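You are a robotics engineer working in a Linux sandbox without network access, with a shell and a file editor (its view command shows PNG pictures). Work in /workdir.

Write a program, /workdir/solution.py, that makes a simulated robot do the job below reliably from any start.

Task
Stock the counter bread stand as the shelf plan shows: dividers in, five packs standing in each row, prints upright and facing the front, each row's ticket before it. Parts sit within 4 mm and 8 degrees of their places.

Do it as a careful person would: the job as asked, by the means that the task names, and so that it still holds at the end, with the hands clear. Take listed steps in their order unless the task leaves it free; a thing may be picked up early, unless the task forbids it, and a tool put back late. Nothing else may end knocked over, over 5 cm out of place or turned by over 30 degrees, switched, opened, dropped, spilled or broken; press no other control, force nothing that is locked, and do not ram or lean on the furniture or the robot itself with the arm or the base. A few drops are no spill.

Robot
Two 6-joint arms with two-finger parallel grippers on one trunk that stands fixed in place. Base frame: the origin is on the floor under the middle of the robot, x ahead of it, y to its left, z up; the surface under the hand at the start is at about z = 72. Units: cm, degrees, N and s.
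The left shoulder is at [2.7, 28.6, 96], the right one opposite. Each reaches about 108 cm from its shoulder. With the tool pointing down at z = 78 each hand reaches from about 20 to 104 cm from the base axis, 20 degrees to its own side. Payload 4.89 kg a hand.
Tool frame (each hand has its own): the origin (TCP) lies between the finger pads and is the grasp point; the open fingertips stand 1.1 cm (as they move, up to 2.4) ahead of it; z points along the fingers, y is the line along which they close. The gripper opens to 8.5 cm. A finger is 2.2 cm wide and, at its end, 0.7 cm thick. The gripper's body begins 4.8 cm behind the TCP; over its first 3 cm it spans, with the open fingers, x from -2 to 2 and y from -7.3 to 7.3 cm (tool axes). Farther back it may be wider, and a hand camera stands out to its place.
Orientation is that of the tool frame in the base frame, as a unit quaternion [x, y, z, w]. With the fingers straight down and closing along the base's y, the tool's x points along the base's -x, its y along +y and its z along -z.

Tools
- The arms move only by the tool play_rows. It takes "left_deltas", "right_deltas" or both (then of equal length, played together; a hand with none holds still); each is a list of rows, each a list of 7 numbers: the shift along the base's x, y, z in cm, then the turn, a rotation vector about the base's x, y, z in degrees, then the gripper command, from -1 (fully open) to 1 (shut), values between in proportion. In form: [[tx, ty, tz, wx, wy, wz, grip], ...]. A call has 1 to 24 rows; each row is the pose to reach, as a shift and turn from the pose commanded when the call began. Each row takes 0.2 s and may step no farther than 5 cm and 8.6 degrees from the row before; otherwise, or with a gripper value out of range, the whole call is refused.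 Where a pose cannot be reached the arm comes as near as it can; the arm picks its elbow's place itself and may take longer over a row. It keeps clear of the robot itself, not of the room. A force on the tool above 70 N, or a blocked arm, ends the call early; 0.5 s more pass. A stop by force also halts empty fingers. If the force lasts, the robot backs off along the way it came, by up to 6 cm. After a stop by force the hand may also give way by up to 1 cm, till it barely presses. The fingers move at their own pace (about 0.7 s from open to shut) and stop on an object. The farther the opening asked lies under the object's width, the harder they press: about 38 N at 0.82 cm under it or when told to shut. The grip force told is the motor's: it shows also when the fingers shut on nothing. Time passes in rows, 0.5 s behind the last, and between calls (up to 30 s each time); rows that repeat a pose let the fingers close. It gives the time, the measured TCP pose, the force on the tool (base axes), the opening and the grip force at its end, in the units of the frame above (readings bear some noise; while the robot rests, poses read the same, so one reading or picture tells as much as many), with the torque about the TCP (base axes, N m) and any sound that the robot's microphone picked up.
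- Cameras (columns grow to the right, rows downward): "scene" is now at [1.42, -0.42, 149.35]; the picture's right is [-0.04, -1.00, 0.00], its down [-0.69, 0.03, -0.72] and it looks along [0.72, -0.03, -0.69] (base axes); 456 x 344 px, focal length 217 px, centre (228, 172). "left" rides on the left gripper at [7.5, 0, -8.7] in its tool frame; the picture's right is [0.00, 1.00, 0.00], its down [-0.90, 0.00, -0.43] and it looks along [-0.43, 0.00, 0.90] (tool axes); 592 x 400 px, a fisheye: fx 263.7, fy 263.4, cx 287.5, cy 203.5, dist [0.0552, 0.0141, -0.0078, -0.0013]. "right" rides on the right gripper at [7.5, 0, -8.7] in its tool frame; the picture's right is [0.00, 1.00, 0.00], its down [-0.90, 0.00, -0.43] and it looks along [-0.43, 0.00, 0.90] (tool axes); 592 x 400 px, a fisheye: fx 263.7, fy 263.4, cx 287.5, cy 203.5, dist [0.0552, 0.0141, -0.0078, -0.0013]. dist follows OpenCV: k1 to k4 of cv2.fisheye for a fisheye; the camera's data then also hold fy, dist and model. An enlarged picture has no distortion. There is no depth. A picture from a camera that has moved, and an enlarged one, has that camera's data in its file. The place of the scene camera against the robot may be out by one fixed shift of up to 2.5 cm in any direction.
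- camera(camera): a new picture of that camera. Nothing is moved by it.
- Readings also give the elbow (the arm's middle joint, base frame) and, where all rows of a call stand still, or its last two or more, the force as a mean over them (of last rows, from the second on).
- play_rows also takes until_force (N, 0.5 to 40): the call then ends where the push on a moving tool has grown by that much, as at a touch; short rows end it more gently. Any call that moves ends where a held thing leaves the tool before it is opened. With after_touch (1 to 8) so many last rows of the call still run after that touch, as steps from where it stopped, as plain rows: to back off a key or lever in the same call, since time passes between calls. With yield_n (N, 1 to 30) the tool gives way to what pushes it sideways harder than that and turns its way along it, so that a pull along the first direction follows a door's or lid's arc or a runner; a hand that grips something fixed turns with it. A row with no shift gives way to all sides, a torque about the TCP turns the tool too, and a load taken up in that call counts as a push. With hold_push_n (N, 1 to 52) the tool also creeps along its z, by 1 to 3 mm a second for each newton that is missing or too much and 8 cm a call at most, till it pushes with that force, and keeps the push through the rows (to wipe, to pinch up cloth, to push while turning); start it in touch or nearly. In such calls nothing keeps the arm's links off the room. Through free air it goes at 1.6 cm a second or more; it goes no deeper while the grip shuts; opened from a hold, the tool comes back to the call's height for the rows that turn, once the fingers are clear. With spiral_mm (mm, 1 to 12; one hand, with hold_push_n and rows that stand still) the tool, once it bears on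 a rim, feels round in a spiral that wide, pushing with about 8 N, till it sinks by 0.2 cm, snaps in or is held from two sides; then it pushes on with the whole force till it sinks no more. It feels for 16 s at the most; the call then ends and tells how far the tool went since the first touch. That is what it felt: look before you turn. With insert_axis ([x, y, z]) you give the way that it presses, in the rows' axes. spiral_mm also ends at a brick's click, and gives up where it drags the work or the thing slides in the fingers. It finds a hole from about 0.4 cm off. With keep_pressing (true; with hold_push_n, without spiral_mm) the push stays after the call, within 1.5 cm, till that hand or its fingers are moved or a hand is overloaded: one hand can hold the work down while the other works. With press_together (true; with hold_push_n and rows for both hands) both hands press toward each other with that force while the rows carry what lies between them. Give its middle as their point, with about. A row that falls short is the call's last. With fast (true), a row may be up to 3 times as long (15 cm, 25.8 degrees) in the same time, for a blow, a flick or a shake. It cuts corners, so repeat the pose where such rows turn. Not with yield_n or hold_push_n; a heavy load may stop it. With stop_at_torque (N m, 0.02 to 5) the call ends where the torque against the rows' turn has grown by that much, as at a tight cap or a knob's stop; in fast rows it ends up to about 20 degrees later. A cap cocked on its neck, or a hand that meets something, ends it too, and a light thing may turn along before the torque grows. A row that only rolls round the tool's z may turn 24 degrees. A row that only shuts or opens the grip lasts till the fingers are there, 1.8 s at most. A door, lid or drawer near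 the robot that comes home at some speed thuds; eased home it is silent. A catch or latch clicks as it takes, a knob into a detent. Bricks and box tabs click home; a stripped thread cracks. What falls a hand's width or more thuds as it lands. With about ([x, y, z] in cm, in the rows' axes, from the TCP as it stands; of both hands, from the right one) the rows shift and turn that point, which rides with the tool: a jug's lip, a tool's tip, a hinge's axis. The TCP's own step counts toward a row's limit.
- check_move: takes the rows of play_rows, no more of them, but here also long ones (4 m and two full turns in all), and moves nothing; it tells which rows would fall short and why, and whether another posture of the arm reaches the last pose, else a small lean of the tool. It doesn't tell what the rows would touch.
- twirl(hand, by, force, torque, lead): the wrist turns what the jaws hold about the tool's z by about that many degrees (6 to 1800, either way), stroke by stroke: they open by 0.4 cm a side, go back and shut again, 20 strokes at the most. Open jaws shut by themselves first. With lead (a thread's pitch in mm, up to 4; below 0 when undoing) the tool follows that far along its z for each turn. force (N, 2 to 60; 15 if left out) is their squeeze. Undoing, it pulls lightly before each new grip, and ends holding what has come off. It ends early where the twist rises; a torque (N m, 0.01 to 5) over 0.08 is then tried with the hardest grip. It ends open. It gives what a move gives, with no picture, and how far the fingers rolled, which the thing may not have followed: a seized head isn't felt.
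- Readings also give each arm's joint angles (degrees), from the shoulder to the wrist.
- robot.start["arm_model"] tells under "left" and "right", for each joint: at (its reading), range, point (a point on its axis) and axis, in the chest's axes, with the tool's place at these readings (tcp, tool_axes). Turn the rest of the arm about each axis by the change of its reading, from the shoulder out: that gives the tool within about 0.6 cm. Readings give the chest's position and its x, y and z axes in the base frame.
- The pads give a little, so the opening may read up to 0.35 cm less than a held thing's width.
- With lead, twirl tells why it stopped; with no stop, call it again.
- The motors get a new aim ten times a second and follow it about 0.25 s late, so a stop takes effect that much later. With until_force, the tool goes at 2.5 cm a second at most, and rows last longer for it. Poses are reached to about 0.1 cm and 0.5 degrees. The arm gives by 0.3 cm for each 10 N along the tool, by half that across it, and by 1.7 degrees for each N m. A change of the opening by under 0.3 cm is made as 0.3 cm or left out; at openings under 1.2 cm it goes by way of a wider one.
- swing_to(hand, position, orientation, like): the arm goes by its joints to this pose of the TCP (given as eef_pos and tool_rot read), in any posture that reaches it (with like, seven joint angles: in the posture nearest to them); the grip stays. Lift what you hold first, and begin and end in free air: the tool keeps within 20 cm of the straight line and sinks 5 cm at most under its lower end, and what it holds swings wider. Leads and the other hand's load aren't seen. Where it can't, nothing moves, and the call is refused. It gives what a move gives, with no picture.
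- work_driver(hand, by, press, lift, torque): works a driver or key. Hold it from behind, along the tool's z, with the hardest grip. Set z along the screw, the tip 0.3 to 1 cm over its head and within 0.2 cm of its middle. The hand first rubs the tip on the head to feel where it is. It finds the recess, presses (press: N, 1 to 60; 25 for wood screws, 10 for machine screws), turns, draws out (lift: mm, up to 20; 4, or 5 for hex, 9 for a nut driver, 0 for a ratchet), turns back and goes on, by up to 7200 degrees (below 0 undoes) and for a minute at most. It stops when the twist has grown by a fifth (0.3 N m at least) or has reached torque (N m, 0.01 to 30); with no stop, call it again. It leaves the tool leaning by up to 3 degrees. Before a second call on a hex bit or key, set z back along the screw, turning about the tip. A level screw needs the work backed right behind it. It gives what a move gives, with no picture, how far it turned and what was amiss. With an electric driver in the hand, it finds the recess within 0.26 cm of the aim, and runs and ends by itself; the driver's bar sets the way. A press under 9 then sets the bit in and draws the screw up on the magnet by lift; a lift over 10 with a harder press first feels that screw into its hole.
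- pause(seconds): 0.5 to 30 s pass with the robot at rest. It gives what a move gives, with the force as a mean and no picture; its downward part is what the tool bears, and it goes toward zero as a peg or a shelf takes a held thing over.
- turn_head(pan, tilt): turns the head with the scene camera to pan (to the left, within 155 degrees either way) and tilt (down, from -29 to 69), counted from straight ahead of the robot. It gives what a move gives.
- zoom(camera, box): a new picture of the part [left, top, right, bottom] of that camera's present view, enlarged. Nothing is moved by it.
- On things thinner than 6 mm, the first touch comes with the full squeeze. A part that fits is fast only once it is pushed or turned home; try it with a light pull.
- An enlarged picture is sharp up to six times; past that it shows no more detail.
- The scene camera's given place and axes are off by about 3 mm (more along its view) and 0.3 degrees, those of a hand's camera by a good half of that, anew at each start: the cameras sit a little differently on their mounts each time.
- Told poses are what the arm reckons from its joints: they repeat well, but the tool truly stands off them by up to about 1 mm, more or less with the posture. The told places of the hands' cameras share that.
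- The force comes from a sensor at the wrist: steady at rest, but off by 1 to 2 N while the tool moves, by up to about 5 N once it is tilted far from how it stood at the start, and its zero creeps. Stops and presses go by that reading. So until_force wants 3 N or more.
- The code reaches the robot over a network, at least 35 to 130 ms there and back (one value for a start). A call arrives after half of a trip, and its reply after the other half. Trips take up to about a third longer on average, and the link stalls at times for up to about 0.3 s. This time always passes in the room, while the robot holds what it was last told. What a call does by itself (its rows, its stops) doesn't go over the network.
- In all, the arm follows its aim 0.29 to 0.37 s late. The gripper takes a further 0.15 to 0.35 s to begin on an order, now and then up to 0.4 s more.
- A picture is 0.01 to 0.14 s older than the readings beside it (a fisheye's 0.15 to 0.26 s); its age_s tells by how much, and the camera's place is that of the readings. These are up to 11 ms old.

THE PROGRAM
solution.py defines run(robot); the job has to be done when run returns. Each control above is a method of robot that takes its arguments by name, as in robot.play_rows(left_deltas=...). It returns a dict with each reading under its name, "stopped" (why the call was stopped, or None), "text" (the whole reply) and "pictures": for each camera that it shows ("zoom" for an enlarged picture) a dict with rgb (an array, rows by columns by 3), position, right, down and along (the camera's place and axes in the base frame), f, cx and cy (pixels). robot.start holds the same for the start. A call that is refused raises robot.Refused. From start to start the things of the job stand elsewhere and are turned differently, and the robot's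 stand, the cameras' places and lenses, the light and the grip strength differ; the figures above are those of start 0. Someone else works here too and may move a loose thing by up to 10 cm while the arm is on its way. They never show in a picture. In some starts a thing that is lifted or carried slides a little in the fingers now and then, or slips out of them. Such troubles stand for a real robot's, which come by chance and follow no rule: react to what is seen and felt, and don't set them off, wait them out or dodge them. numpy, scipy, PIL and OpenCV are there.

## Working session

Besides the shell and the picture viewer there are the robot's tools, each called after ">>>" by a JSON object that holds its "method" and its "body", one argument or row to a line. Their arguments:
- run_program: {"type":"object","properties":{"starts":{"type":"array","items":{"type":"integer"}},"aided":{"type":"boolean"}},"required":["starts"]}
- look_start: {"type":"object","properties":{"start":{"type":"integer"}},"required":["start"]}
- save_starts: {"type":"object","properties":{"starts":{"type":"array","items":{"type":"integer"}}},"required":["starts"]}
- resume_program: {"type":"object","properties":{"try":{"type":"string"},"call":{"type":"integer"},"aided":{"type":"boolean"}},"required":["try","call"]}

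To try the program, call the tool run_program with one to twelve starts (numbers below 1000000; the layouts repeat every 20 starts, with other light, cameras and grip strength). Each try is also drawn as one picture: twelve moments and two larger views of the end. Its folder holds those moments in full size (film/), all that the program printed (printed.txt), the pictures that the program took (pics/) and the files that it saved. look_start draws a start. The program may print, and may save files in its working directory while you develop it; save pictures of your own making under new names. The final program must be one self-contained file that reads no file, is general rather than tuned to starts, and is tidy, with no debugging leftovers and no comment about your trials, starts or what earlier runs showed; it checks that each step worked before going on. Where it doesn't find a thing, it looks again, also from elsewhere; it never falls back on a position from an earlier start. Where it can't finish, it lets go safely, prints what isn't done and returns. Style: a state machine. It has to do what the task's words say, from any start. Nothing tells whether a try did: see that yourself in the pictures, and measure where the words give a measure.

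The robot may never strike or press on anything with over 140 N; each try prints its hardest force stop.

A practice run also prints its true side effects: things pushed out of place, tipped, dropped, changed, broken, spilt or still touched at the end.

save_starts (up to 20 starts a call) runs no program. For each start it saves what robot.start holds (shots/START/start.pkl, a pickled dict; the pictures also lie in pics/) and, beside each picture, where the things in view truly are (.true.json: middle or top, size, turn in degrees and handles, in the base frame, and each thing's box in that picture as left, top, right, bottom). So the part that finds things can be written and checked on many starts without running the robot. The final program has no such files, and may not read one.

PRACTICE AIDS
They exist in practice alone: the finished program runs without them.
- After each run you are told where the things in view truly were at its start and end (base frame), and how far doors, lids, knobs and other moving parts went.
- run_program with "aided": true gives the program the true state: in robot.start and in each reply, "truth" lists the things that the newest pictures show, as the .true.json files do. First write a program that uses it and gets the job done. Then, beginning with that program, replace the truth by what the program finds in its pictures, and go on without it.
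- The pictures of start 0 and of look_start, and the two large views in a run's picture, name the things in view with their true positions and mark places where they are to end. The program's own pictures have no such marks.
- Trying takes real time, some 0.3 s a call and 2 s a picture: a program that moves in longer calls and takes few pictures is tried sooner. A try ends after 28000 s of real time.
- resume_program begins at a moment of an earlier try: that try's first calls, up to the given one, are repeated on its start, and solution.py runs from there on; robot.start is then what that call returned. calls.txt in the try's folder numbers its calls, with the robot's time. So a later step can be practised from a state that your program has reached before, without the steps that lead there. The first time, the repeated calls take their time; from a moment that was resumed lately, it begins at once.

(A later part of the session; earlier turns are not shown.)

```bash
cd /workdir/dev; diff -r bak/src055 src
```

```text
diff -r bak/src055/a_base.py src/a_base.py
7a8
> import functools
diff -r bak/src055/g_job.py src/g_job.py
120a121
>         self.offer = functools.cache(self.offer)
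161c162
<             if crowd is None:
---
>             if crowd is None or leg.cost == np.inf:
183c184
<             for distance in (3, 6, 9, 12) if holds else ():
---
>             for distance in (1, 2, 3, 5, 8, 12) if holds else ():
186,190c187,192
<                 bumps += count_inside(crowd, [part.box(moved)]) / 30 + count_inside(walls, [part.box(moved)]) / 10
<                 bumps += 8 * sum(np.linalg.norm(moved[:3, 3] - other) < 2 for other in tried)
<                 cramped = part.cramped(moved, crowd) / 60 + max(EDGE_X + 7 - moved[0, 3], 0)
<                 cramped += 8 * (not self.holds([moved], part.edge_grips, 0.6))
<                 ways.append((holds[hand, grip] + distance + bumps + cramped, hand, spot @ grip.pose, way))
---
>                 bumps += count_inside(crowd, [part.box(moved)]) / 40 + count_inside(walls, [part.box(moved)]) / 10
>                 bumps += 5 * sum(np.linalg.norm(moved[:3, 3] - other) < 1 for other in tried)
>                 leg = self.first_leg(moved, crowd, collections.Counter())
>                 cost = min(leg.cost + leg.touches / 2, 35) + part.cramped(moved, crowd) / 150
>                 cost += holds[hand, grip] + distance / 2 + bumps + max(EDGE_X + 7 - moved[0, 3], 0)
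>                 ways.append((cost, hand, spot @ grip.pose, way))
```

```bash
cd /workdir/dev; cat src/a_base.py src/d_hand.py
```

```text
"""Stocks the counter bread stand: dividers, then packs, then tickets.

Lengths are in cm and angles in degrees; a pose is a 4 x 4 matrix in the base frame.
The axes of the stand and of every part: x to its back, y to its left, z to its top.
"""
import collections
import dataclasses
import functools
import itertools

import cv2
import numpy as np
from scipy import ndimage
from scipy.spatial.transform import Rotation

TABLE_Z = 72.0
EDGE_X = 48.0
UP = np.array([0.0, 0.0, 1.0])


# ---------------------------------------------------------------- poses

def shift(x=0.0, y=0.0, z=0.0):
    pose = np.eye(4)
    pose[:3, 3] = x, y, z
    return pose


def twist(vector):
    """The pose made of a shift (first three numbers) and a rotation vector (last three)."""
    pose = shift(*vector[:3])
    pose[:3, :3] = cv2.Rodrigues(np.radians(np.asarray(vector[3:], float)))[0]
    return pose


def untwist(pose):
    return np.concatenate([pose[:3, 3], Rotation.from_matrix(pose[:3, :3]).as_rotvec(degrees=True)])


def turn(x=0.0, y=0.0, z=0.0):
    return twist([0, 0, 0, x, y, z])


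def frame(x_axis, z_axis, origin=(0, 0, 0)):
    """The pose with this z axis, and with its x axis as near to the given one as can be."""
    z_axis = unit(z_axis)
    y_axis = unit(np.cross(z_axis, x_axis))
    pose = shift(*origin)
    pose[:3, :3] = np.column_stack([np.cross(y_axis, z_axis), y_axis, z_axis])
    return pose


def unit(vector):
    vector = np.asarray(vector, float)
    return vector / np.maximum(np.linalg.norm(vector, axis=-1, keepdims=True), 1e-9)


def inverse(pose):
    return np.linalg.inv(pose)


def apply(pose, points):
    return np.asarray(points, float) @ pose[:3, :3].T + pose[:3, 3]


def heading(pose):
    """The turn about the vertical, taken from the pose's y axis."""
    return np.degrees(np.arctan2(-pose[0, 1], pose[1, 1]))


def levelled(pose):
    return shift(*pose[:3, 3]) @ turn(z=heading(pose))


def angle_between(first, second):
    return np.degrees(np.arccos(np.clip(unit(first) @ unit(second), -1, 1)))


def roll_and_lean(pose):
    """The turns about x and then about y that take the levelled pose to this one."""
    return np.degrees([np.arcsin(np.clip(pose[2, 1], -1, 1)), np.arctan2(-pose[2, 0], pose[2, 2])])


def apart(first, second):
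    """Distance and angle between two poses."""
    between = untwist(inverse(first) @ second)
    return np.linalg.norm(between[:3]), np.linalg.norm(between[3:])


def near(first, second, distance, angle):
    return bool(np.all(np.array(apart(first, second)) < (distance, angle)))


# ---------------------------------------------------------------- arms and hands

FULL_OPENING = 8.5
SOFT_SQUEEZE = 5.3
GIVE = 0.09    # how far a held divider yields sideways to each newton
FINGERS_DOWN = frame([-1, 0, 0], [0, 0, -1])
CAMERA_ON_TOOL = frame([0, 1, 0], [-0.43, 0, 0.903], [7.5, 0, -8.7])
TRAVEL_Z = TABLE_Z + 18.0


def tip_reach(opening):
    """How far the fingertips stand ahead of the TCP."""
    return float(np.interp(opening, [0, 2, 3.5, 5, 6.5, 8.5], [2.38, 2.36, 2.25, 2.03, 1.72, 1.1]))


def gripper_boxes(tool, opening):
    """Boxes (pose, low, high) round the fingers, their links and the palm."""
    tip, half = tip_reach(opening), opening / 2
    finger = [((-1.2, half - 0.1, tip - 4.0), (1.2, half + 1.4, tip + 0.1)),
              ((-1.6, half + 0.1, tip - 6.0), (1.6, half + 3.3, tip - 3.9)),
              ((-2.0, min(half, 0.6 + half / 2), -8.5), (2.0, 6.8, tip - 5.3))]
    return ([(tool @ turn(z=angle), low, high) for angle in (0, 180) for low, high in finger]
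            + [(tool, (-3.2, -4.0, -14.0), (3.2, 4.0, -6.0))])


def hand_boxes(tool, opening):
    """The gripper's boxes, and one round its camera."""
    return [*gripper_boxes(tool, opening), (tool, (3.2, -2.4, -12.2), (10.4, 2.4, -7.8))]


def gripper_corners(opening):
    """Outer points of the knuckles, the camera, the box opposite it and the wrist, in the tool's axes."""
    spans = [((-1.5, 1.5), opening / 2 + 3.2, (tip_reach(opening) - 4.35,)), ((-2.0, 2.0), 6.75, (-7.3,)),
             ((6.4, 9.9), 1.9, (-8.3, -11.6)), ((-5.4,), 1.7, (-8.4, -12.2)), ((-4.0, 4.0), 4.0, (-14, -20, -28))]
    return np.array([(x, y, z) for xs, half, zs in spans for x in xs for y in (-half, half) for z in zs])


def filled(pose, low, high):
    """Points all through a box, some half a centimetre apart."""
    steps = [np.linspace(start + 0.1, end - 0.1, int(2 * (end - start)) + 1) for start, end in zip(low, high)]
    return apply(pose, np.stack(np.meshgrid(*steps), axis=-1).reshape(-1, 3))


def count_inside(points, boxes):
    count = 0
    for pose, low, high in boxes:
        local = (points - pose[:3, 3]) @ pose[:3, :3]
        count += np.all((local > low) & (local < high), axis=-1).sum()
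    return count


class Arm:
    """Closed-form kinematics of one arm in its elbow-up posture; the left mirrors the right."""

    def __init__(self, model, chest):
        points, axes = np.array(model["point"]), np.array(model["axis"])
        self.mirror = np.array([1.0, np.sign(axes[0][2]), 1.0])
        self.base = points[0] + chest
        self.upper = np.linalg.norm(np.cross(points[3] - points[1], axes[1]))
        self.fore = np.linalg.norm(np.cross(points[4] - points[3], axes[1]))
        self.offset = abs((points[5] - points[0]) @ axes[1])
        self.wrist = abs((points[6] - points[5]) @ axes[5])
        self.tool = abs((model["tcp"] - points[5]) @ axes[6])

    def solve(self, tool):
        """Angles that fix the tool's orientation (pan, pitch, swing, roll), and the reach to spare."""
        x_axis, z_axis = tool[:3, 0] * self.mirror, tool[:3, 2] * self.mirror
        wrist = (tool[:3, 3] - self.base) * self.mirror - self.tool * z_axis
        radius = np.sqrt(max(wrist[0] ** 2 + wrist[1] ** 2 - self.offset ** 2, 1.0))
        pan = np.arctan2(wrist[1], wrist[0]) - np.arctan2(self.offset, radius)
        back = turn(z=-np.degrees(pan))[:3, :3]
        x_axis, z_axis = back @ x_axis, back @ z_axis
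        pitch = np.arctan2(-z_axis[0], -z_axis[2])
        link = np.array([np.cos(pitch), 0, -np.sin(pitch)])
        roll = np.arctan2(z_axis @ np.cross(x_axis, link), -link @ x_axis)
        stretch = np.hypot(radius - self.wrist * link[0], wrist[2] - self.wrist * link[2])
        angles = np.degrees([pan, pitch, np.arccos(np.clip(z_axis[1], -1, 1)), roll])
        return angles, min(self.upper + self.fore - stretch, stretch - 22.0)

    def spare(self, *tools):
        """How much farther than these poses the arm could reach; below 0 if it can't take them without unwinding."""
        angles, left_over = zip(*map(self.solve, tools))
        within = np.all(np.abs(np.subtract(angles, (0, 15, 90, 0))) < (75, 130, 70, 170))
        return min(left_over) if within and np.ptp(angles, axis=0).max() < 180 else -1.0

    def orientation(self, angles):
        pan, pitch, swing, roll = angles
        axes = (turn(z=pan) @ turn(y=pitch) @ turn(x=-swing) @ turn(y=roll))[:3, :3]
        return frame(-axes[:, 0] * self.mirror, axes[:, 1] * self.mirror)


class Link:
    """The robot, with its newest readings kept at hand."""

    def __init__(self, robot):
        self.robot = robot
        self.readings = dict(robot.start)

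    def call(self, control, **arguments):
        reply = getattr(self.robot, control)(**arguments)
        self.readings.update(reply)
        return reply


class Hand:
    """One arm with its gripper. Moves return why they were stopped, or None."""

    def __init__(self, link, side):
        self.link, self.side = link, side
        self.arm = Arm(link.readings["arm_model"][side], np.array(link.readings["chest position"]))
        self.asked, self.trims = self.opening, collections.defaultdict(float)
        self.rest = shift(38, 1.24 * self.arm.base[1], TABLE_Z + 32) @ FINGERS_DOWN
        self.tall_things = []

    def reading(self, name):
        return self.link.readings[f"{self.side}_{name}"]

    @property
    def pose(self):
        pose = shift(*self.reading("eef_pos"))
        pose[:3, :3] = Rotation.from_quat(self.reading("tool_rot")).as_matrix()
        return pose

    @property
    def opening(self):
        return self.reading("opening")

    @property
    def squeeze(self):
        return self.reading("grasp_force")

    @property
    def force(self):
        return np.array(self.reading("wrist_force"))

    def play(self, poses, opening=None, **options):
        """Plays one row for each pose, in as few calls as it takes."""
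        if opening is not None:
            self.asked = opening
        grip = float(np.clip(1 - 2 * self.asked / FULL_OPENING, -1, 1))
        origin = self.pose
        for first in range(0, len(poses), 24):
            batch = poses[first:first + 24]
            rows = [[*(pose[:3, 3] - origin[:3, 3]).tolist(), *untwist(pose @ inverse(origin))[3:].tolist(), grip]
                    for pose in batch]
            reply = self.link.call("play_rows", **{f"{self.side}_deltas": rows}, **options)
            stopped = reply["stopped"] or next((name for name in reply if "out of reach" in name), None)
            if stopped:
                return stopped
            origin = batch[-1]
        return None

    def line(self, start, end, step):
        """Poses on a straight line, with the wrist turning the way that its joints allow."""
        first, last = self.arm.solve(start)[0], self.arm.solve(end)[0]
        distance, angle = apart(start, end)
        count = int(max(1, np.ceil(distance / step), np.ceil(angle / 8)))
        while True:
            poses = [shift(*(start[:3, 3] + share * (end[:3, 3] - start[:3, 3])))
                     @ self.arm.orientation(first + share * (last - first))
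                     for share in np.linspace(0, 1, count + 1)]
            if all(apart(a, b)[1] < 8.3 for a, b in zip(poses, poses[1:])):
                return poses[1:]
            count += 1 + count // 8

    def follow(self, legs, opening=None, **options):
        """Goes through the legs, each a goal pose and the length of a row on the way there."""
        poses, start = [], self.pose
        for end, step in legs:
            poses += self.line(start, end, step)
            start = end
        return self.play(poses + poses[-1:] * 2, opening, **options)

    def go(self, goal, step=3.0, opening=None, **options):
        return self.follow([(goal, step)], opening, **options)

    def feel(self, goal, step):
        """Goes gently toward the goal till it gets no farther, as one stop may be noise. Gives the way that is left."""
        left = np.inf
        while self.go(goal, step, until_force=3):
            before, left = left, apart(self.pose, goal)[0]
            if left > before - 0.06:
                return left
        return 0.0

    def passes(self, tool):
        """Whether the hand, with a part in it, keeps off the tall things."""
        load = [(x, y, 6.5) for x in (-6, 6) for y in (-3, 3)]
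        return not count_inside(apply(tool, [*gripper_corners(FULL_OPENING), *load]), self.tall_things)

    def lifted(self, pose, height):
        """The pose at that height at least, or at the usual one where the arm doesn't reach so far."""
        high, usual = (shift(z=max(z - pose[2, 3], 0)) @ pose for z in (height, TRAVEL_Z))
        return high if self.arm.spare(high) > 0.4 else usual

    def travel(self, goal, opening=None, height=TRAVEL_Z):
        """Goes up, across and down, over the low things and round the tall ones."""
        ends = [self.lifted(pose, height) for pose in (self.pose, goal)]
        way = ends
        for back in (8, 16):
            if not all(self.passes(pose) for a, b in zip(way, way[1:]) for pose in self.line(a, b, 2.0)[1:-2]):
                way = [ends[0], *(shift(x=-back) @ end for end in ends if end[0, 3] > 80), ends[1]]
        stopped = self.follow([(way[0], 2.5), *((pose, 4.5) for pose in way[1:]), (goal, 2.5)], opening)
        if not stopped and not near(self.pose, goal, 0.5, 1.5):
            stopped = self.go(goal)
        return stopped

    def grip(self, opening):
        return self.play([self.pose], opening)

    def close(self, grip):
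        """Shuts on a hard part. A soft one is pinched, and the squeeze that this gives trims the next pinch."""
        trim = self.trims[grip.width]
        for _ in range(6 if grip.soft else 0):
            stopped = self.grip(grip.ask + trim)
            if not stopped and self.opening < grip.width + 0.15 and self.squeeze < 12:
                trim += (self.squeeze - SOFT_SQUEEZE) / 45
                if abs(self.squeeze - SOFT_SQUEEZE) < 1.6:
                    self.trims[grip.width] = max(trim, -0.2)
                    return
            self.grip(grip.width + 0.4)
        self.grip(grip.ask + trim)

    def holds(self, grip):
        """Whether the fingers have stopped on one part, not on none or on two."""
        least, most = self.asked + 0.15 * (not grip.soft), grip.width + min(0.6 * grip.width, 0.5)
        return least < self.opening < most and self.squeeze > 0.7

    def park(self):
        if apart(self.pose, self.rest)[0] > 2:
            return self.travel(self.rest)
        return None

    def viewpoint(self, target, distance, glance, yaw):
        """A pose from which the camera sees the target that far off the vertical, or as near to it as it can."""
        outward = unit((target - self.arm.base) * [1, 1, 0])
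        for slant in range(max(glance - 38, 0), 61, 5):
            tool = twist([0, 0, 0, *(slant * np.cross(outward, UP))]) @ turn(z=yaw) @ FINGERS_DOWN
            sight = apply(tool @ CAMERA_ON_TOOL @ turn(x=25 - min(glance, 38)), [0, 0, distance])
            tool = shift(*(target - sight)) @ tool
            if self.arm.spare(tool) > 1 and tool[2, 3] > TABLE_Z + 14 and self.passes(tool):
                return tool
        return None
```

```bash
cd /workdir/dev; sed -n 1,400p src/g_job.py
```

```text
# ---------------------------------------------------------------- what is known of the counter

# seat: the part's pose in the stand's axes.
Task = collections.namedtuple("Task", "part seat")
# A part's way in one grip. in_the_air: seat is then a pose in the base frame; aside, touches: see Planner.first_leg.
Leg = collections.namedtuple("Leg", "cost hand grip seat in_the_air aside touches", defaults=[False, 0.0, 0])

COUNTER = np.array([(x, y, TABLE_Z + z) for x, z in ((EDGE_X, 0), (118, 28)) for y in (-72, 66)])
SWEEP = [np.array([x, y * way, TABLE_Z + 3]) for x, way in ((65, 1), (90, -1)) for y in (-50, -25, 0, 25, 50)]
MEETING_Z = TABLE_Z + 30
MEETINGS = [shift(68, 0, MEETING_Z) @ turn(z=yaw) @ turn(x=roll)
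            for yaw in range(0, 360, 15) for roll in (0, -20, 20, -45, 45)]


class GiveUp(Exception):
    pass


class Counter:
    """The stand with the parts that are in it, and the shelf plan behind it."""

    def __init__(self):
        self.stand = self.plan = self.order = None
        self.placed = []

    def stand_sightings(self, view):
        guesses = headed_all_ways(view.spots("slate", TABLE_Z + 3, 25), shift(z=-3), 15)
        fits = search([STAND], view, guesses, 15, [3, 3, 1.5, 0, 0, 8])
        return [shift(z=TABLE_Z - pose[2, 3]) @ pose for pose in distinct(fits, 0.55, 10)]

    def read_plan(self, view):
        """Finds the card, and reads the rows' colours off it from left to right."""
        label = shift(z=-4.3) @ PLAN_LEAN @ shift(y=-PLAN_COLUMNS[1])
        guesses = [shift(*spot) @ turn(z=angle) @ label
                   for spot in view.spots("yellow", TABLE_Z + 4.4, 8) for angle in range(-45, 46, 15)]
        for card in distinct(search(PLAN, view, guesses, 6, [3, 3, 0.3, 0, 0, 10]), 0.65, 0)[:1]:
            stripes = [apply(card, [(0, y + 1.1, z) for z in range(9, 24)]) for y in PLAN_COLUMNS]
            order = [max(COLOURS, key=lambda colour: view.painted(colour, stripe)) for stripe in stripes]
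            if len(set(order)) == 3:
                self.plan, self.order = card, order
        return self.plan is not None

    def plan_boxes(self):
        return [] if self.plan is None else [(self.plan, *PLAN_BOX)]

    def part_boxes(self, margin=0.0, but=None):
        return [task.part.box(self.stand @ task.seat, margin) for task in self.placed if task is not but]

    def stand_boxes(self):
        return [(self.stand, *box) for box in STAND_BOXES]

    def obstacles(self):
        return [*self.plan_boxes(), *self.stand_boxes(), *self.part_boxes()]

    def in_stand(self, pose):
        return count_inside(pose[:3, 3], [(self.stand, (-14, -19, 0), (13, 19, 14))]) > 0

    def over(self, part, seat, offset):
        """A part's pose this far, in the stand's axes, off where it is set down in a seat."""
        seat = part.as_set_down(seat)
        place = shift(*seat[:3, 3])
        return self.stand @ place @ offset @ inverse(place) @ seat

    def way_in(self, part, seat):
        """The poses that a hand has to allow for when it brings a part into a seat."""
        offsets = [shift(z=1.5) @ part.entry, *(offset for offset, _ in part.way_down)]
        leant = [offset @ turn(y=-part.play_in_hand[4]) for offset in offsets]
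        return [self.over(part, seat, offset) for offset in (np.eye(4), *offsets, *leant)]

    def fit_stand(self, view, guess, spread, screens=()):
        """Fits the stand's outline together with the slots, or the dividers in them."""
        dividers = [task for task in self.placed if isinstance(task.part, Divider)]
        shapes = [STAND, *(Shape("white edge", [apply(seat, part.shapes[0].faces[0])]) for part, seat in dividers)]
        hidden = [*screens, *((guess, *box) for box in SIDE_BOXES * (len(dividers) == 2)),
                  *(task.part.box(guess @ task.seat, (0.3, 0, 0)) for task in self.placed[2:])]
        return fit(shapes + [SLOTS] * (len(dividers) < 2), [view], guess, spread, hidden)

    def disturbed(self, task, views):
        part, seat = task.part, self.stand @ task.seat
        found = fit(part.shapes, views, seat, part.play_in_seat, self.stand_boxes() + self.part_boxes(-0.3, task))
        return found.share < 0.3 or not near(levelled(seat), levelled(found.pose), 0.65, 5.5)

    def is_foremost(self, task):
        return all(part is not task.part or seat[0, 3] >= task.seat[0, 3] for part, seat in self.placed)

    def tasks(self):
        """The job in the plan's order. The middle row comes last, so that packs can change hands in it."""
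        divider, packs = Divider(), [Pack(colour) for colour in self.order]
        return ([Task(divider, shift(1.9, y, 4.9)) for y in SLOT_Y]
                + [Task(packs[row], shift(8.78 - 3.65 * place, ROW_Y[row], 5.7) @ turn(y=15))
                   for row in (0, 2, 1) for place in range(5)]
                + [Task(Ticket(colour), shift(-12.25, y, 3.0)) for colour, y in zip(self.order, ROW_Y)])

    def stops(self, part):
        """Free seats where a part can be left for another hand or grip."""
        def count(y):
            return sum(isinstance(task.part, type(part)) and abs(task.seat[1, 3] - y) < 3 for task in self.placed)

        if isinstance(part, Pack):
            return [shift(-6.5, y, 5.7) for y in ROW_Y if count(y) < 4]
        if isinstance(part, Ticket):
            return [shift(-12.25, y, 3.0) @ turn(z=yaw) for y in ROW_Y if not count(y) for yaw in (0, 180)]
        return []


def raised(tool, distance):
    """The tool drawn upward in the plane of its pads."""
    return shift(*(distance * frame(UP, tool[:3, 1])[:3, 0])) @ tool


def cheapest(legs):
    return min([Leg(np.inf, None, None, None), *legs], key=lambda leg: leg.cost)


class Planner:
    """Finds the easiest way to bring a part to its seat: straight, by way of a stop, or from hand to hand."""

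    def __init__(self, counter, hands, task):
        part = self.part = task.part
        self.hands, self.obstacles = hands, counter.obstacles()
        self.offer = functools.cache(self.offer)

        def legs_into(seat):
            return [Leg(cost, *hold, seat) for hold, cost in self.holds(counter.way_in(part, seat), part.grips).items()]

        straight = [leg for symmetry in part.symmetries for leg in legs_into(task.seat @ symmetry)]
        self.legs = list(straight)
        for legs in map(legs_into, counter.stops(part)):
            onward = self.joined({(leg.hand, leg.grip): leg.cost for leg in legs}, straight)
            self.legs += [leg._replace(cost=leg.cost + 3 + onward.cost) for leg in legs]

    def holds(self, poses, grips, clearance=3.5):
        """What it costs to hold the part in all these poses, for each hand and grip that can."""
        costs = {}
        for grip in grips:
            tools, corners = [pose @ grip.pose for pose in poses], gripper_corners(grip.width + self.part.let_go)
            corners, slant = np.array([apply(tool, corners) for tool in tools]), angle_between(tools[0][:3, 2], -UP)
            if slant > 60 or corners[..., 2].min() < TABLE_Z + clearance or count_inside(corners, self.obstacles):
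                continue
            for hand in self.hands:
                spare = hand.arm.spare(shift(z=max(TRAVEL_Z - tools[0][2, 3], 8)) @ tools[0], *tools)
                if spare > 0.4:
                    across = abs(tools[0][1, 3] - hand.arm.base[1])
                    costs[hand, grip] = grip.cost / 2 + slant / 30 + max(0.0, 1 - spare / 2) + across / 100
        return costs

    @staticmethod
    def joined(holds, legs):
        """The cheapest of the legs that begin with one of the holds."""
        return cheapest(leg._replace(cost=leg.cost + holds.get((leg.hand, leg.grip), np.inf)) for leg in legs)

    def first_leg(self, source, crowd, failures):
        """The leg that takes the part up, if possible by a grip that hasn't failed yet.

        A stray part has a crowd of points round it. To touch fewer, the open fingers may come down a little aside."""
        part, pose = self.part, self.part.as_gripped(source)
        grips, clearance = (part.grips, 3.5) if crowd is None else (part.stray_grips(pose), 0.6)
        legs = []
        for (hand, grip), cost in self.holds([pose], grips, clearance).items():
            onward = [self.offer(hand, grip)] if grip in part.edge_grips else self.legs
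            leg, tool = self.joined({(hand, grip): cost + 2 * failures[grip]}, onward), pose @ grip.pose
            if crowd is None or leg.cost == np.inf:
                legs.append(leg)
                continue
            pinched = count_inside(crowd, gripper_boxes(tool, grip.width))
            for aside in np.array([0, -0.5, 0.5]) * (grip.ajar - grip.width - 0.5 * (not grip.soft)):
                touches = (pinched + 2 * count_inside(crowd, hand_boxes(tool @ shift(y=aside), grip.ajar))) / 3
                legs.append(leg._replace(cost=leg.cost + touches / 6 + abs(aside), aside=aside, touches=touches))
        return cheapest(legs)

    def way_out(self, source, crowd, tried):
        """The hand that drags a stray part into the open, its pose with the fingertips in the part, and the shift.

        It shuns the spots to which the part was to be dragged before."""
        part, ways = self.part, [(np.inf, None, None, None)]
        top = part.body(source)[:, 2].max() - source[2, 3]
        walls = np.concatenate([filled(*box) for box in self.obstacles])
        walls = walls[walls[:, 2] > source[2, 3] - 0.5]
        for angle in range(0, 360, 30):
            spot = frame(source[:3, part.half.argmax()], UP, source[:3, 3]) @ turn(z=angle) @ shift(x=-part.half[2] / 2)
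            holds = {hold: cost + count_inside(crowd, gripper_boxes(shift(z=top) @ spot @ hold[1].pose, 0.0)) / 6
                     for hold, cost in self.holds([shift(z=top) @ spot], FINGERTIPS, 0.6).items()}
            bumps = 0
            for distance in (1, 2, 3, 5, 8, 12) if holds else ():
                way, (hand, grip) = shift(*(distance * spot[:3, 0])), min(holds, key=holds.get)
                moved = part.as_gripped(way @ source)
                bumps += count_inside(crowd, [part.box(moved)]) / 40 + count_inside(walls, [part.box(moved)]) / 10
                bumps += 5 * sum(np.linalg.norm(moved[:3, 3] - other) < 1 for other in tried)
                leg = self.first_leg(moved, crowd, collections.Counter())
                cost = min(leg.cost + leg.touches / 2, 35) + part.cramped(moved, crowd) / 150
                cost += holds[hand, grip] + distance / 2 + bumps + max(EDGE_X + 7 - moved[0, 3], 0)
                ways.append((cost, hand, spot @ grip.pose, way))
        return min(ways, key=lambda way: way[0])[1:]

    def offer(self, hand, grip):
        """The leg that ends with the part held out to the other hand."""
        inward, grips = (1, -1.2 * np.sign(hand.arm.base[1]), -0.1), self.grips_beside(grip)
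        offers = [Leg(8 + angle_between((pose @ grip.pose)[:3, 2], inward) / 12, hand, grip, pose, True)
                  for pose in MEETINGS]
        return cheapest(leg._replace(cost=leg.cost + self.take_over(leg, grips).cost)
                        for leg in offers if leg.cost < 11.5 and hand.arm.spare(leg.seat @ grip.pose) > 2)

    def grips_beside(self, first):
        """The grips by which a second hand can take the part without touching the first."""
        body = np.concatenate([filled(pose, np.subtract(low, 0.35), np.add(high, 0.35))
                               for pose, low, high in hand_boxes(first.pose, first.width)])
        return [grip for grip in self.part.grips if not count_inside(body, hand_boxes(grip.pose, grip.ajar))]

    def take_over(self, offer, grips):
        """The leg by which the other hand takes what is held out."""
        return self.joined(self.holds([offer.seat], grips), [leg for leg in self.legs if leg.hand is not offer.hand])


# ---------------------------------------------------------------- the state machine

class Job:
    """Each state is a method that does one step, checks it and returns the next state."""

    VISITS = 20

    def __init__(self, robot):
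        self.link = Link(robot)
        self.hands = [Hand(self.link, side) for side in ("left", "right")]
        self.cameras = {hand: HandCamera(hand) for hand in self.hands}
        self.scene = SceneCamera(self.link)
        self.counter = Counter()
        self.todo, self.undone, self.disturbed = [], [], []
        self.repairs_left = 4
        self.visits, self.failures = collections.Counter(), collections.Counter()   # of states, of grips; per task
        self.overview = None                          # the newest view of the whole counter
        self.loose = collections.defaultdict(list)    # the poses of the parts to take, the next one first
        self.last_seen = []                           # spots at which to look first
        self.left_behind = collections.defaultdict(list)   # spots where a part was lost or let lie
        self.dragged_to = []                          # spots to which the part was to be dragged
        self.seen = None                              # the pose of a part that was set down or traced
        self.crowd = None                             # points in the things round it, if it was traced
        self.hand, self.leg = self.hands[0], None     # the hand over the counter, and what is planned for the part
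        self.held = self.taken_at = None              # the part's pose in the tool's axes; the tool's when taking it up
        self.probe = np.eye(4)                        # a shift of the seat, found by touch or by probing

    def run(self):
        state = self.prepare
        while state:
            self.visits[state] += 1
            try:
                if self.visits[state] > self.VISITS:
                    raise GiveUp(f"the step '{state.__name__}' does not succeed")
                state = state()
            except (GiveUp, self.link.robot.Refused) as reason:
                print(f"Trouble: {reason}.")
                way_out = {self.give_up: self.finish, self.finish: None}
                state = way_out.get(state, self.give_up if self.todo else self.finish)
        undone = [task.part.name for task in self.disturbed + self.undone + self.todo]
        undone += [] if self.counter.order else ["the whole job"]
        print(f"Not done: {', '.join(undone)}." if undone else "The stand is stocked.")

    # -- helpers

    @property
    def task(self):
        return self.todo[0]

    @property
    def part(self):
        return self.task.part

    def begin_task(self):
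        self.visits.clear()
        self.failures.clear()
        self.crowd, self.last_seen, self.dragged_to = None, [], []

    def planner(self):
        return Planner(self.counter, self.hands, self.task)

    def use(self, hand):
        """Only one hand works over the counter at a time."""
        if hand is not self.hand:
            self.hand.park()
            self.hand = hand
        return hand

    def look(self, box=None):
        return self.cameras[self.hand].look(box)

    def views_of(self, spots, distance, glance=13, yaw=0):
        """One view after the other of the spots, each from the free hand on its side."""
        free = [hand for hand in self.hands if self.held is None or hand is not self.leg.hand]
        for index, spot in enumerate(spots):
            if any(np.linalg.norm(spot - other) < 5 for other in spots[:index]):
                continue
            for hand in sorted(free, key=lambda hand: abs(hand.arm.base[1] - spot[1]) - 20 * (hand is self.hand)):
                pose = hand.viewpoint(spot, distance, glance, yaw)
                if pose is not None and not self.use(hand).travel(pose, FULL_OPENING):
                    yield self.look()
                    break

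    def look_over_counter(self):
        self.hand.park()
        self.overview = self.scene.look(COUNTER, self.counter.plan_boxes())
        return self.overview

    def loose_parts(self, view, expected=None):
        """The parts of the present kind that are not in their seats. A file of packs goes on beyond the view."""
        view.screens += self.counter.part_boxes(0.2)
        poses = [pose for pose in self.part.sightings(view, expected)
                 if not count_inside(pose[:3, 3], self.counter.part_boxes(0.3) + self.counter.plan_boxes())]
        while isinstance(self.part, Pack) and 0 < len(poses) < sum(task.part is self.part for task in self.todo):
            poses.append(levelled(poses[-1]) @ shift(x=CARTON_PITCH) @ turn(y=15))
        return poses

    def look_round(self, spot, glance):
        """Views of a spot from three sides, and the likeliest pose of the part in them, whatever its posture."""
        part, counter = self.part, self.counter
        views = [view for yaw in (-100, 0, 100) for view in self.views_of([spot], 28, glance, yaw)]
        if len(views) < 2:
            return views, Fit(shift(*spot), 0.0)
        known = [(other.skin, counter.stand @ seat) for other, seat in counter.placed]
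        found = locate(part.skin, views, strewn(spot, 12), known + [(part.skin, pose) for pose in self.loose[part]])
        note("part", part.name, found.share, found.pose)
        return views, found

    def traced(self, spots):
        """Looks round one spot after the other till the part shows. What shows far off a spot gets a closer look."""
        part = self.part
        for spot, glance in itertools.product(spots, part.stray_glances):
            views, found = self.look_round(spot, glance)
            if found.share > 0.75 * part.least_evidence and np.linalg.norm(found.pose[:2, 3] - spot[:2]) > 8:
                views, found = self.look_round(found.pose[:3, 3], glance)
            if found.share > part.least_evidence:
                self.seen, self.last_seen = part.right_way_up(found.pose, views), [found.pose[:3, 3]]
                self.crowd = self.crowd_round(self.seen, views)
                return True
        return False

    def crowd_round(self, pose, views):
        """Points in the things that stand round a part."""
        kinds, view = dict.fromkeys(task.part for task in self.todo), views[len(views) // 2]
        bodies = [kind.body(other) for kind in kinds
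                  for other in self.loose[kind] or kind.sightings(view) if apart(other, pose)[0] > 3]
        fixed = [filled(*box) for box in self.counter.obstacles()]
        points = np.concatenate([woodwork(views, pose[:3, 3]), *bodies, *fixed])
        beyond = np.abs(apply(inverse(pose), points)) - self.part.half
        return points[(beyond.max(1) > 0) & (beyond.max(1) < 15)]

    def holding(self):
        return self.leg.hand.holds(self.leg.grip)

    def skew(self, grip):
        """How far the held part is turned from where this grip would have it."""
        return angle_between(grip.pose[1, :3], self.held[:3, 1])

    def seize(self, leg, pose):
        """Goes down over a part and closes the fingers on it. If they don't hold it, they come up again."""
        hand, grip = leg.hand, leg.grip
        pose = pose @ shift(*(leg.aside * grip.pose[:3, 1]))
        tool = pose @ grip.pose
        short = np.inf if hand.go(raised(tool, 4.5), 1.5) else hand.feel(tool, 0.15)
        if short < 0.9:
            if short:
                short += 0.15
                hand.go(raised(tool, short))
            hand.close(grip)
            note("seize", short, hand.opening, hand.squeeze, hand.force)
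            if hand.holds(grip):
                self.leg, self.held = leg, inverse(raised(tool, short)) @ pose
                return True
            hand.grip(grip.ajar)
        hand.go(raised(tool, 8), 2)
        self.failures[grip] += 1
        return False

    def measure_stand(self, view, screens=(), guess=None):
        """Tells what share of the stand the view shows where it was, or near a guess; a good fit updates its pose."""
        guess = self.counter.stand if guess is None else guess
        found = self.counter.fit_stand(view, guess, [0.3, 0.3, 0.04, 0, 0, 0.6], screens)
        note("stand", found.share, found.pose)
        if found.share > 0.6:
            self.counter.stand = shift(z=TABLE_Z - found.pose[2, 3]) @ found.pose
        return found.share

    def measure_part(self, place, view=None):
        """Measures the part's pose near a place in the stand; False if it doesn't show there."""
        part, counter, view = self.part, self.counter, view or self.look()
        self.measure_stand(view, [part.box(counter.stand @ place, (1, 0, 0))])
        found = fit(part.shapes, [view], counter.stand @ place, part.play_in_seat, counter.stand_boxes())
        note("part", part.name, found.share, found.pose)
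        self.seen, self.crowd, self.last_seen = found.pose, None, [found.pose[:3, 3]]
        return found.share > part.least_share

    def tool_for(self, offset):
        """The tool's pose that has the held part this far off its seat, in the stand's axes."""
        return self.counter.over(self.part, self.leg.seat, self.probe @ offset) @ inverse(self.held)

    def lookout(self):
        """Beside the seat and over everything, with the camera between the slots or straight over a divider."""
        stand, over = self.counter.stand, self.tool_for(shift(z=14.4 - self.leg.seat[2, 3]))
        camera = inverse(stand) @ over @ CAMERA_ON_TOOL
        for y in [0] if isinstance(self.part, Divider) else sorted(SLOT_Y, key=lambda y: abs(y - camera[1, 3])):
            pose = shift(*((y - camera[1, 3]) * stand[:3, 1])) @ over
            if abs(y + 25 * camera[1, 2]) < 18 and self.hand.arm.spare(pose) > 0.5 and self.hand.passes(pose):
```

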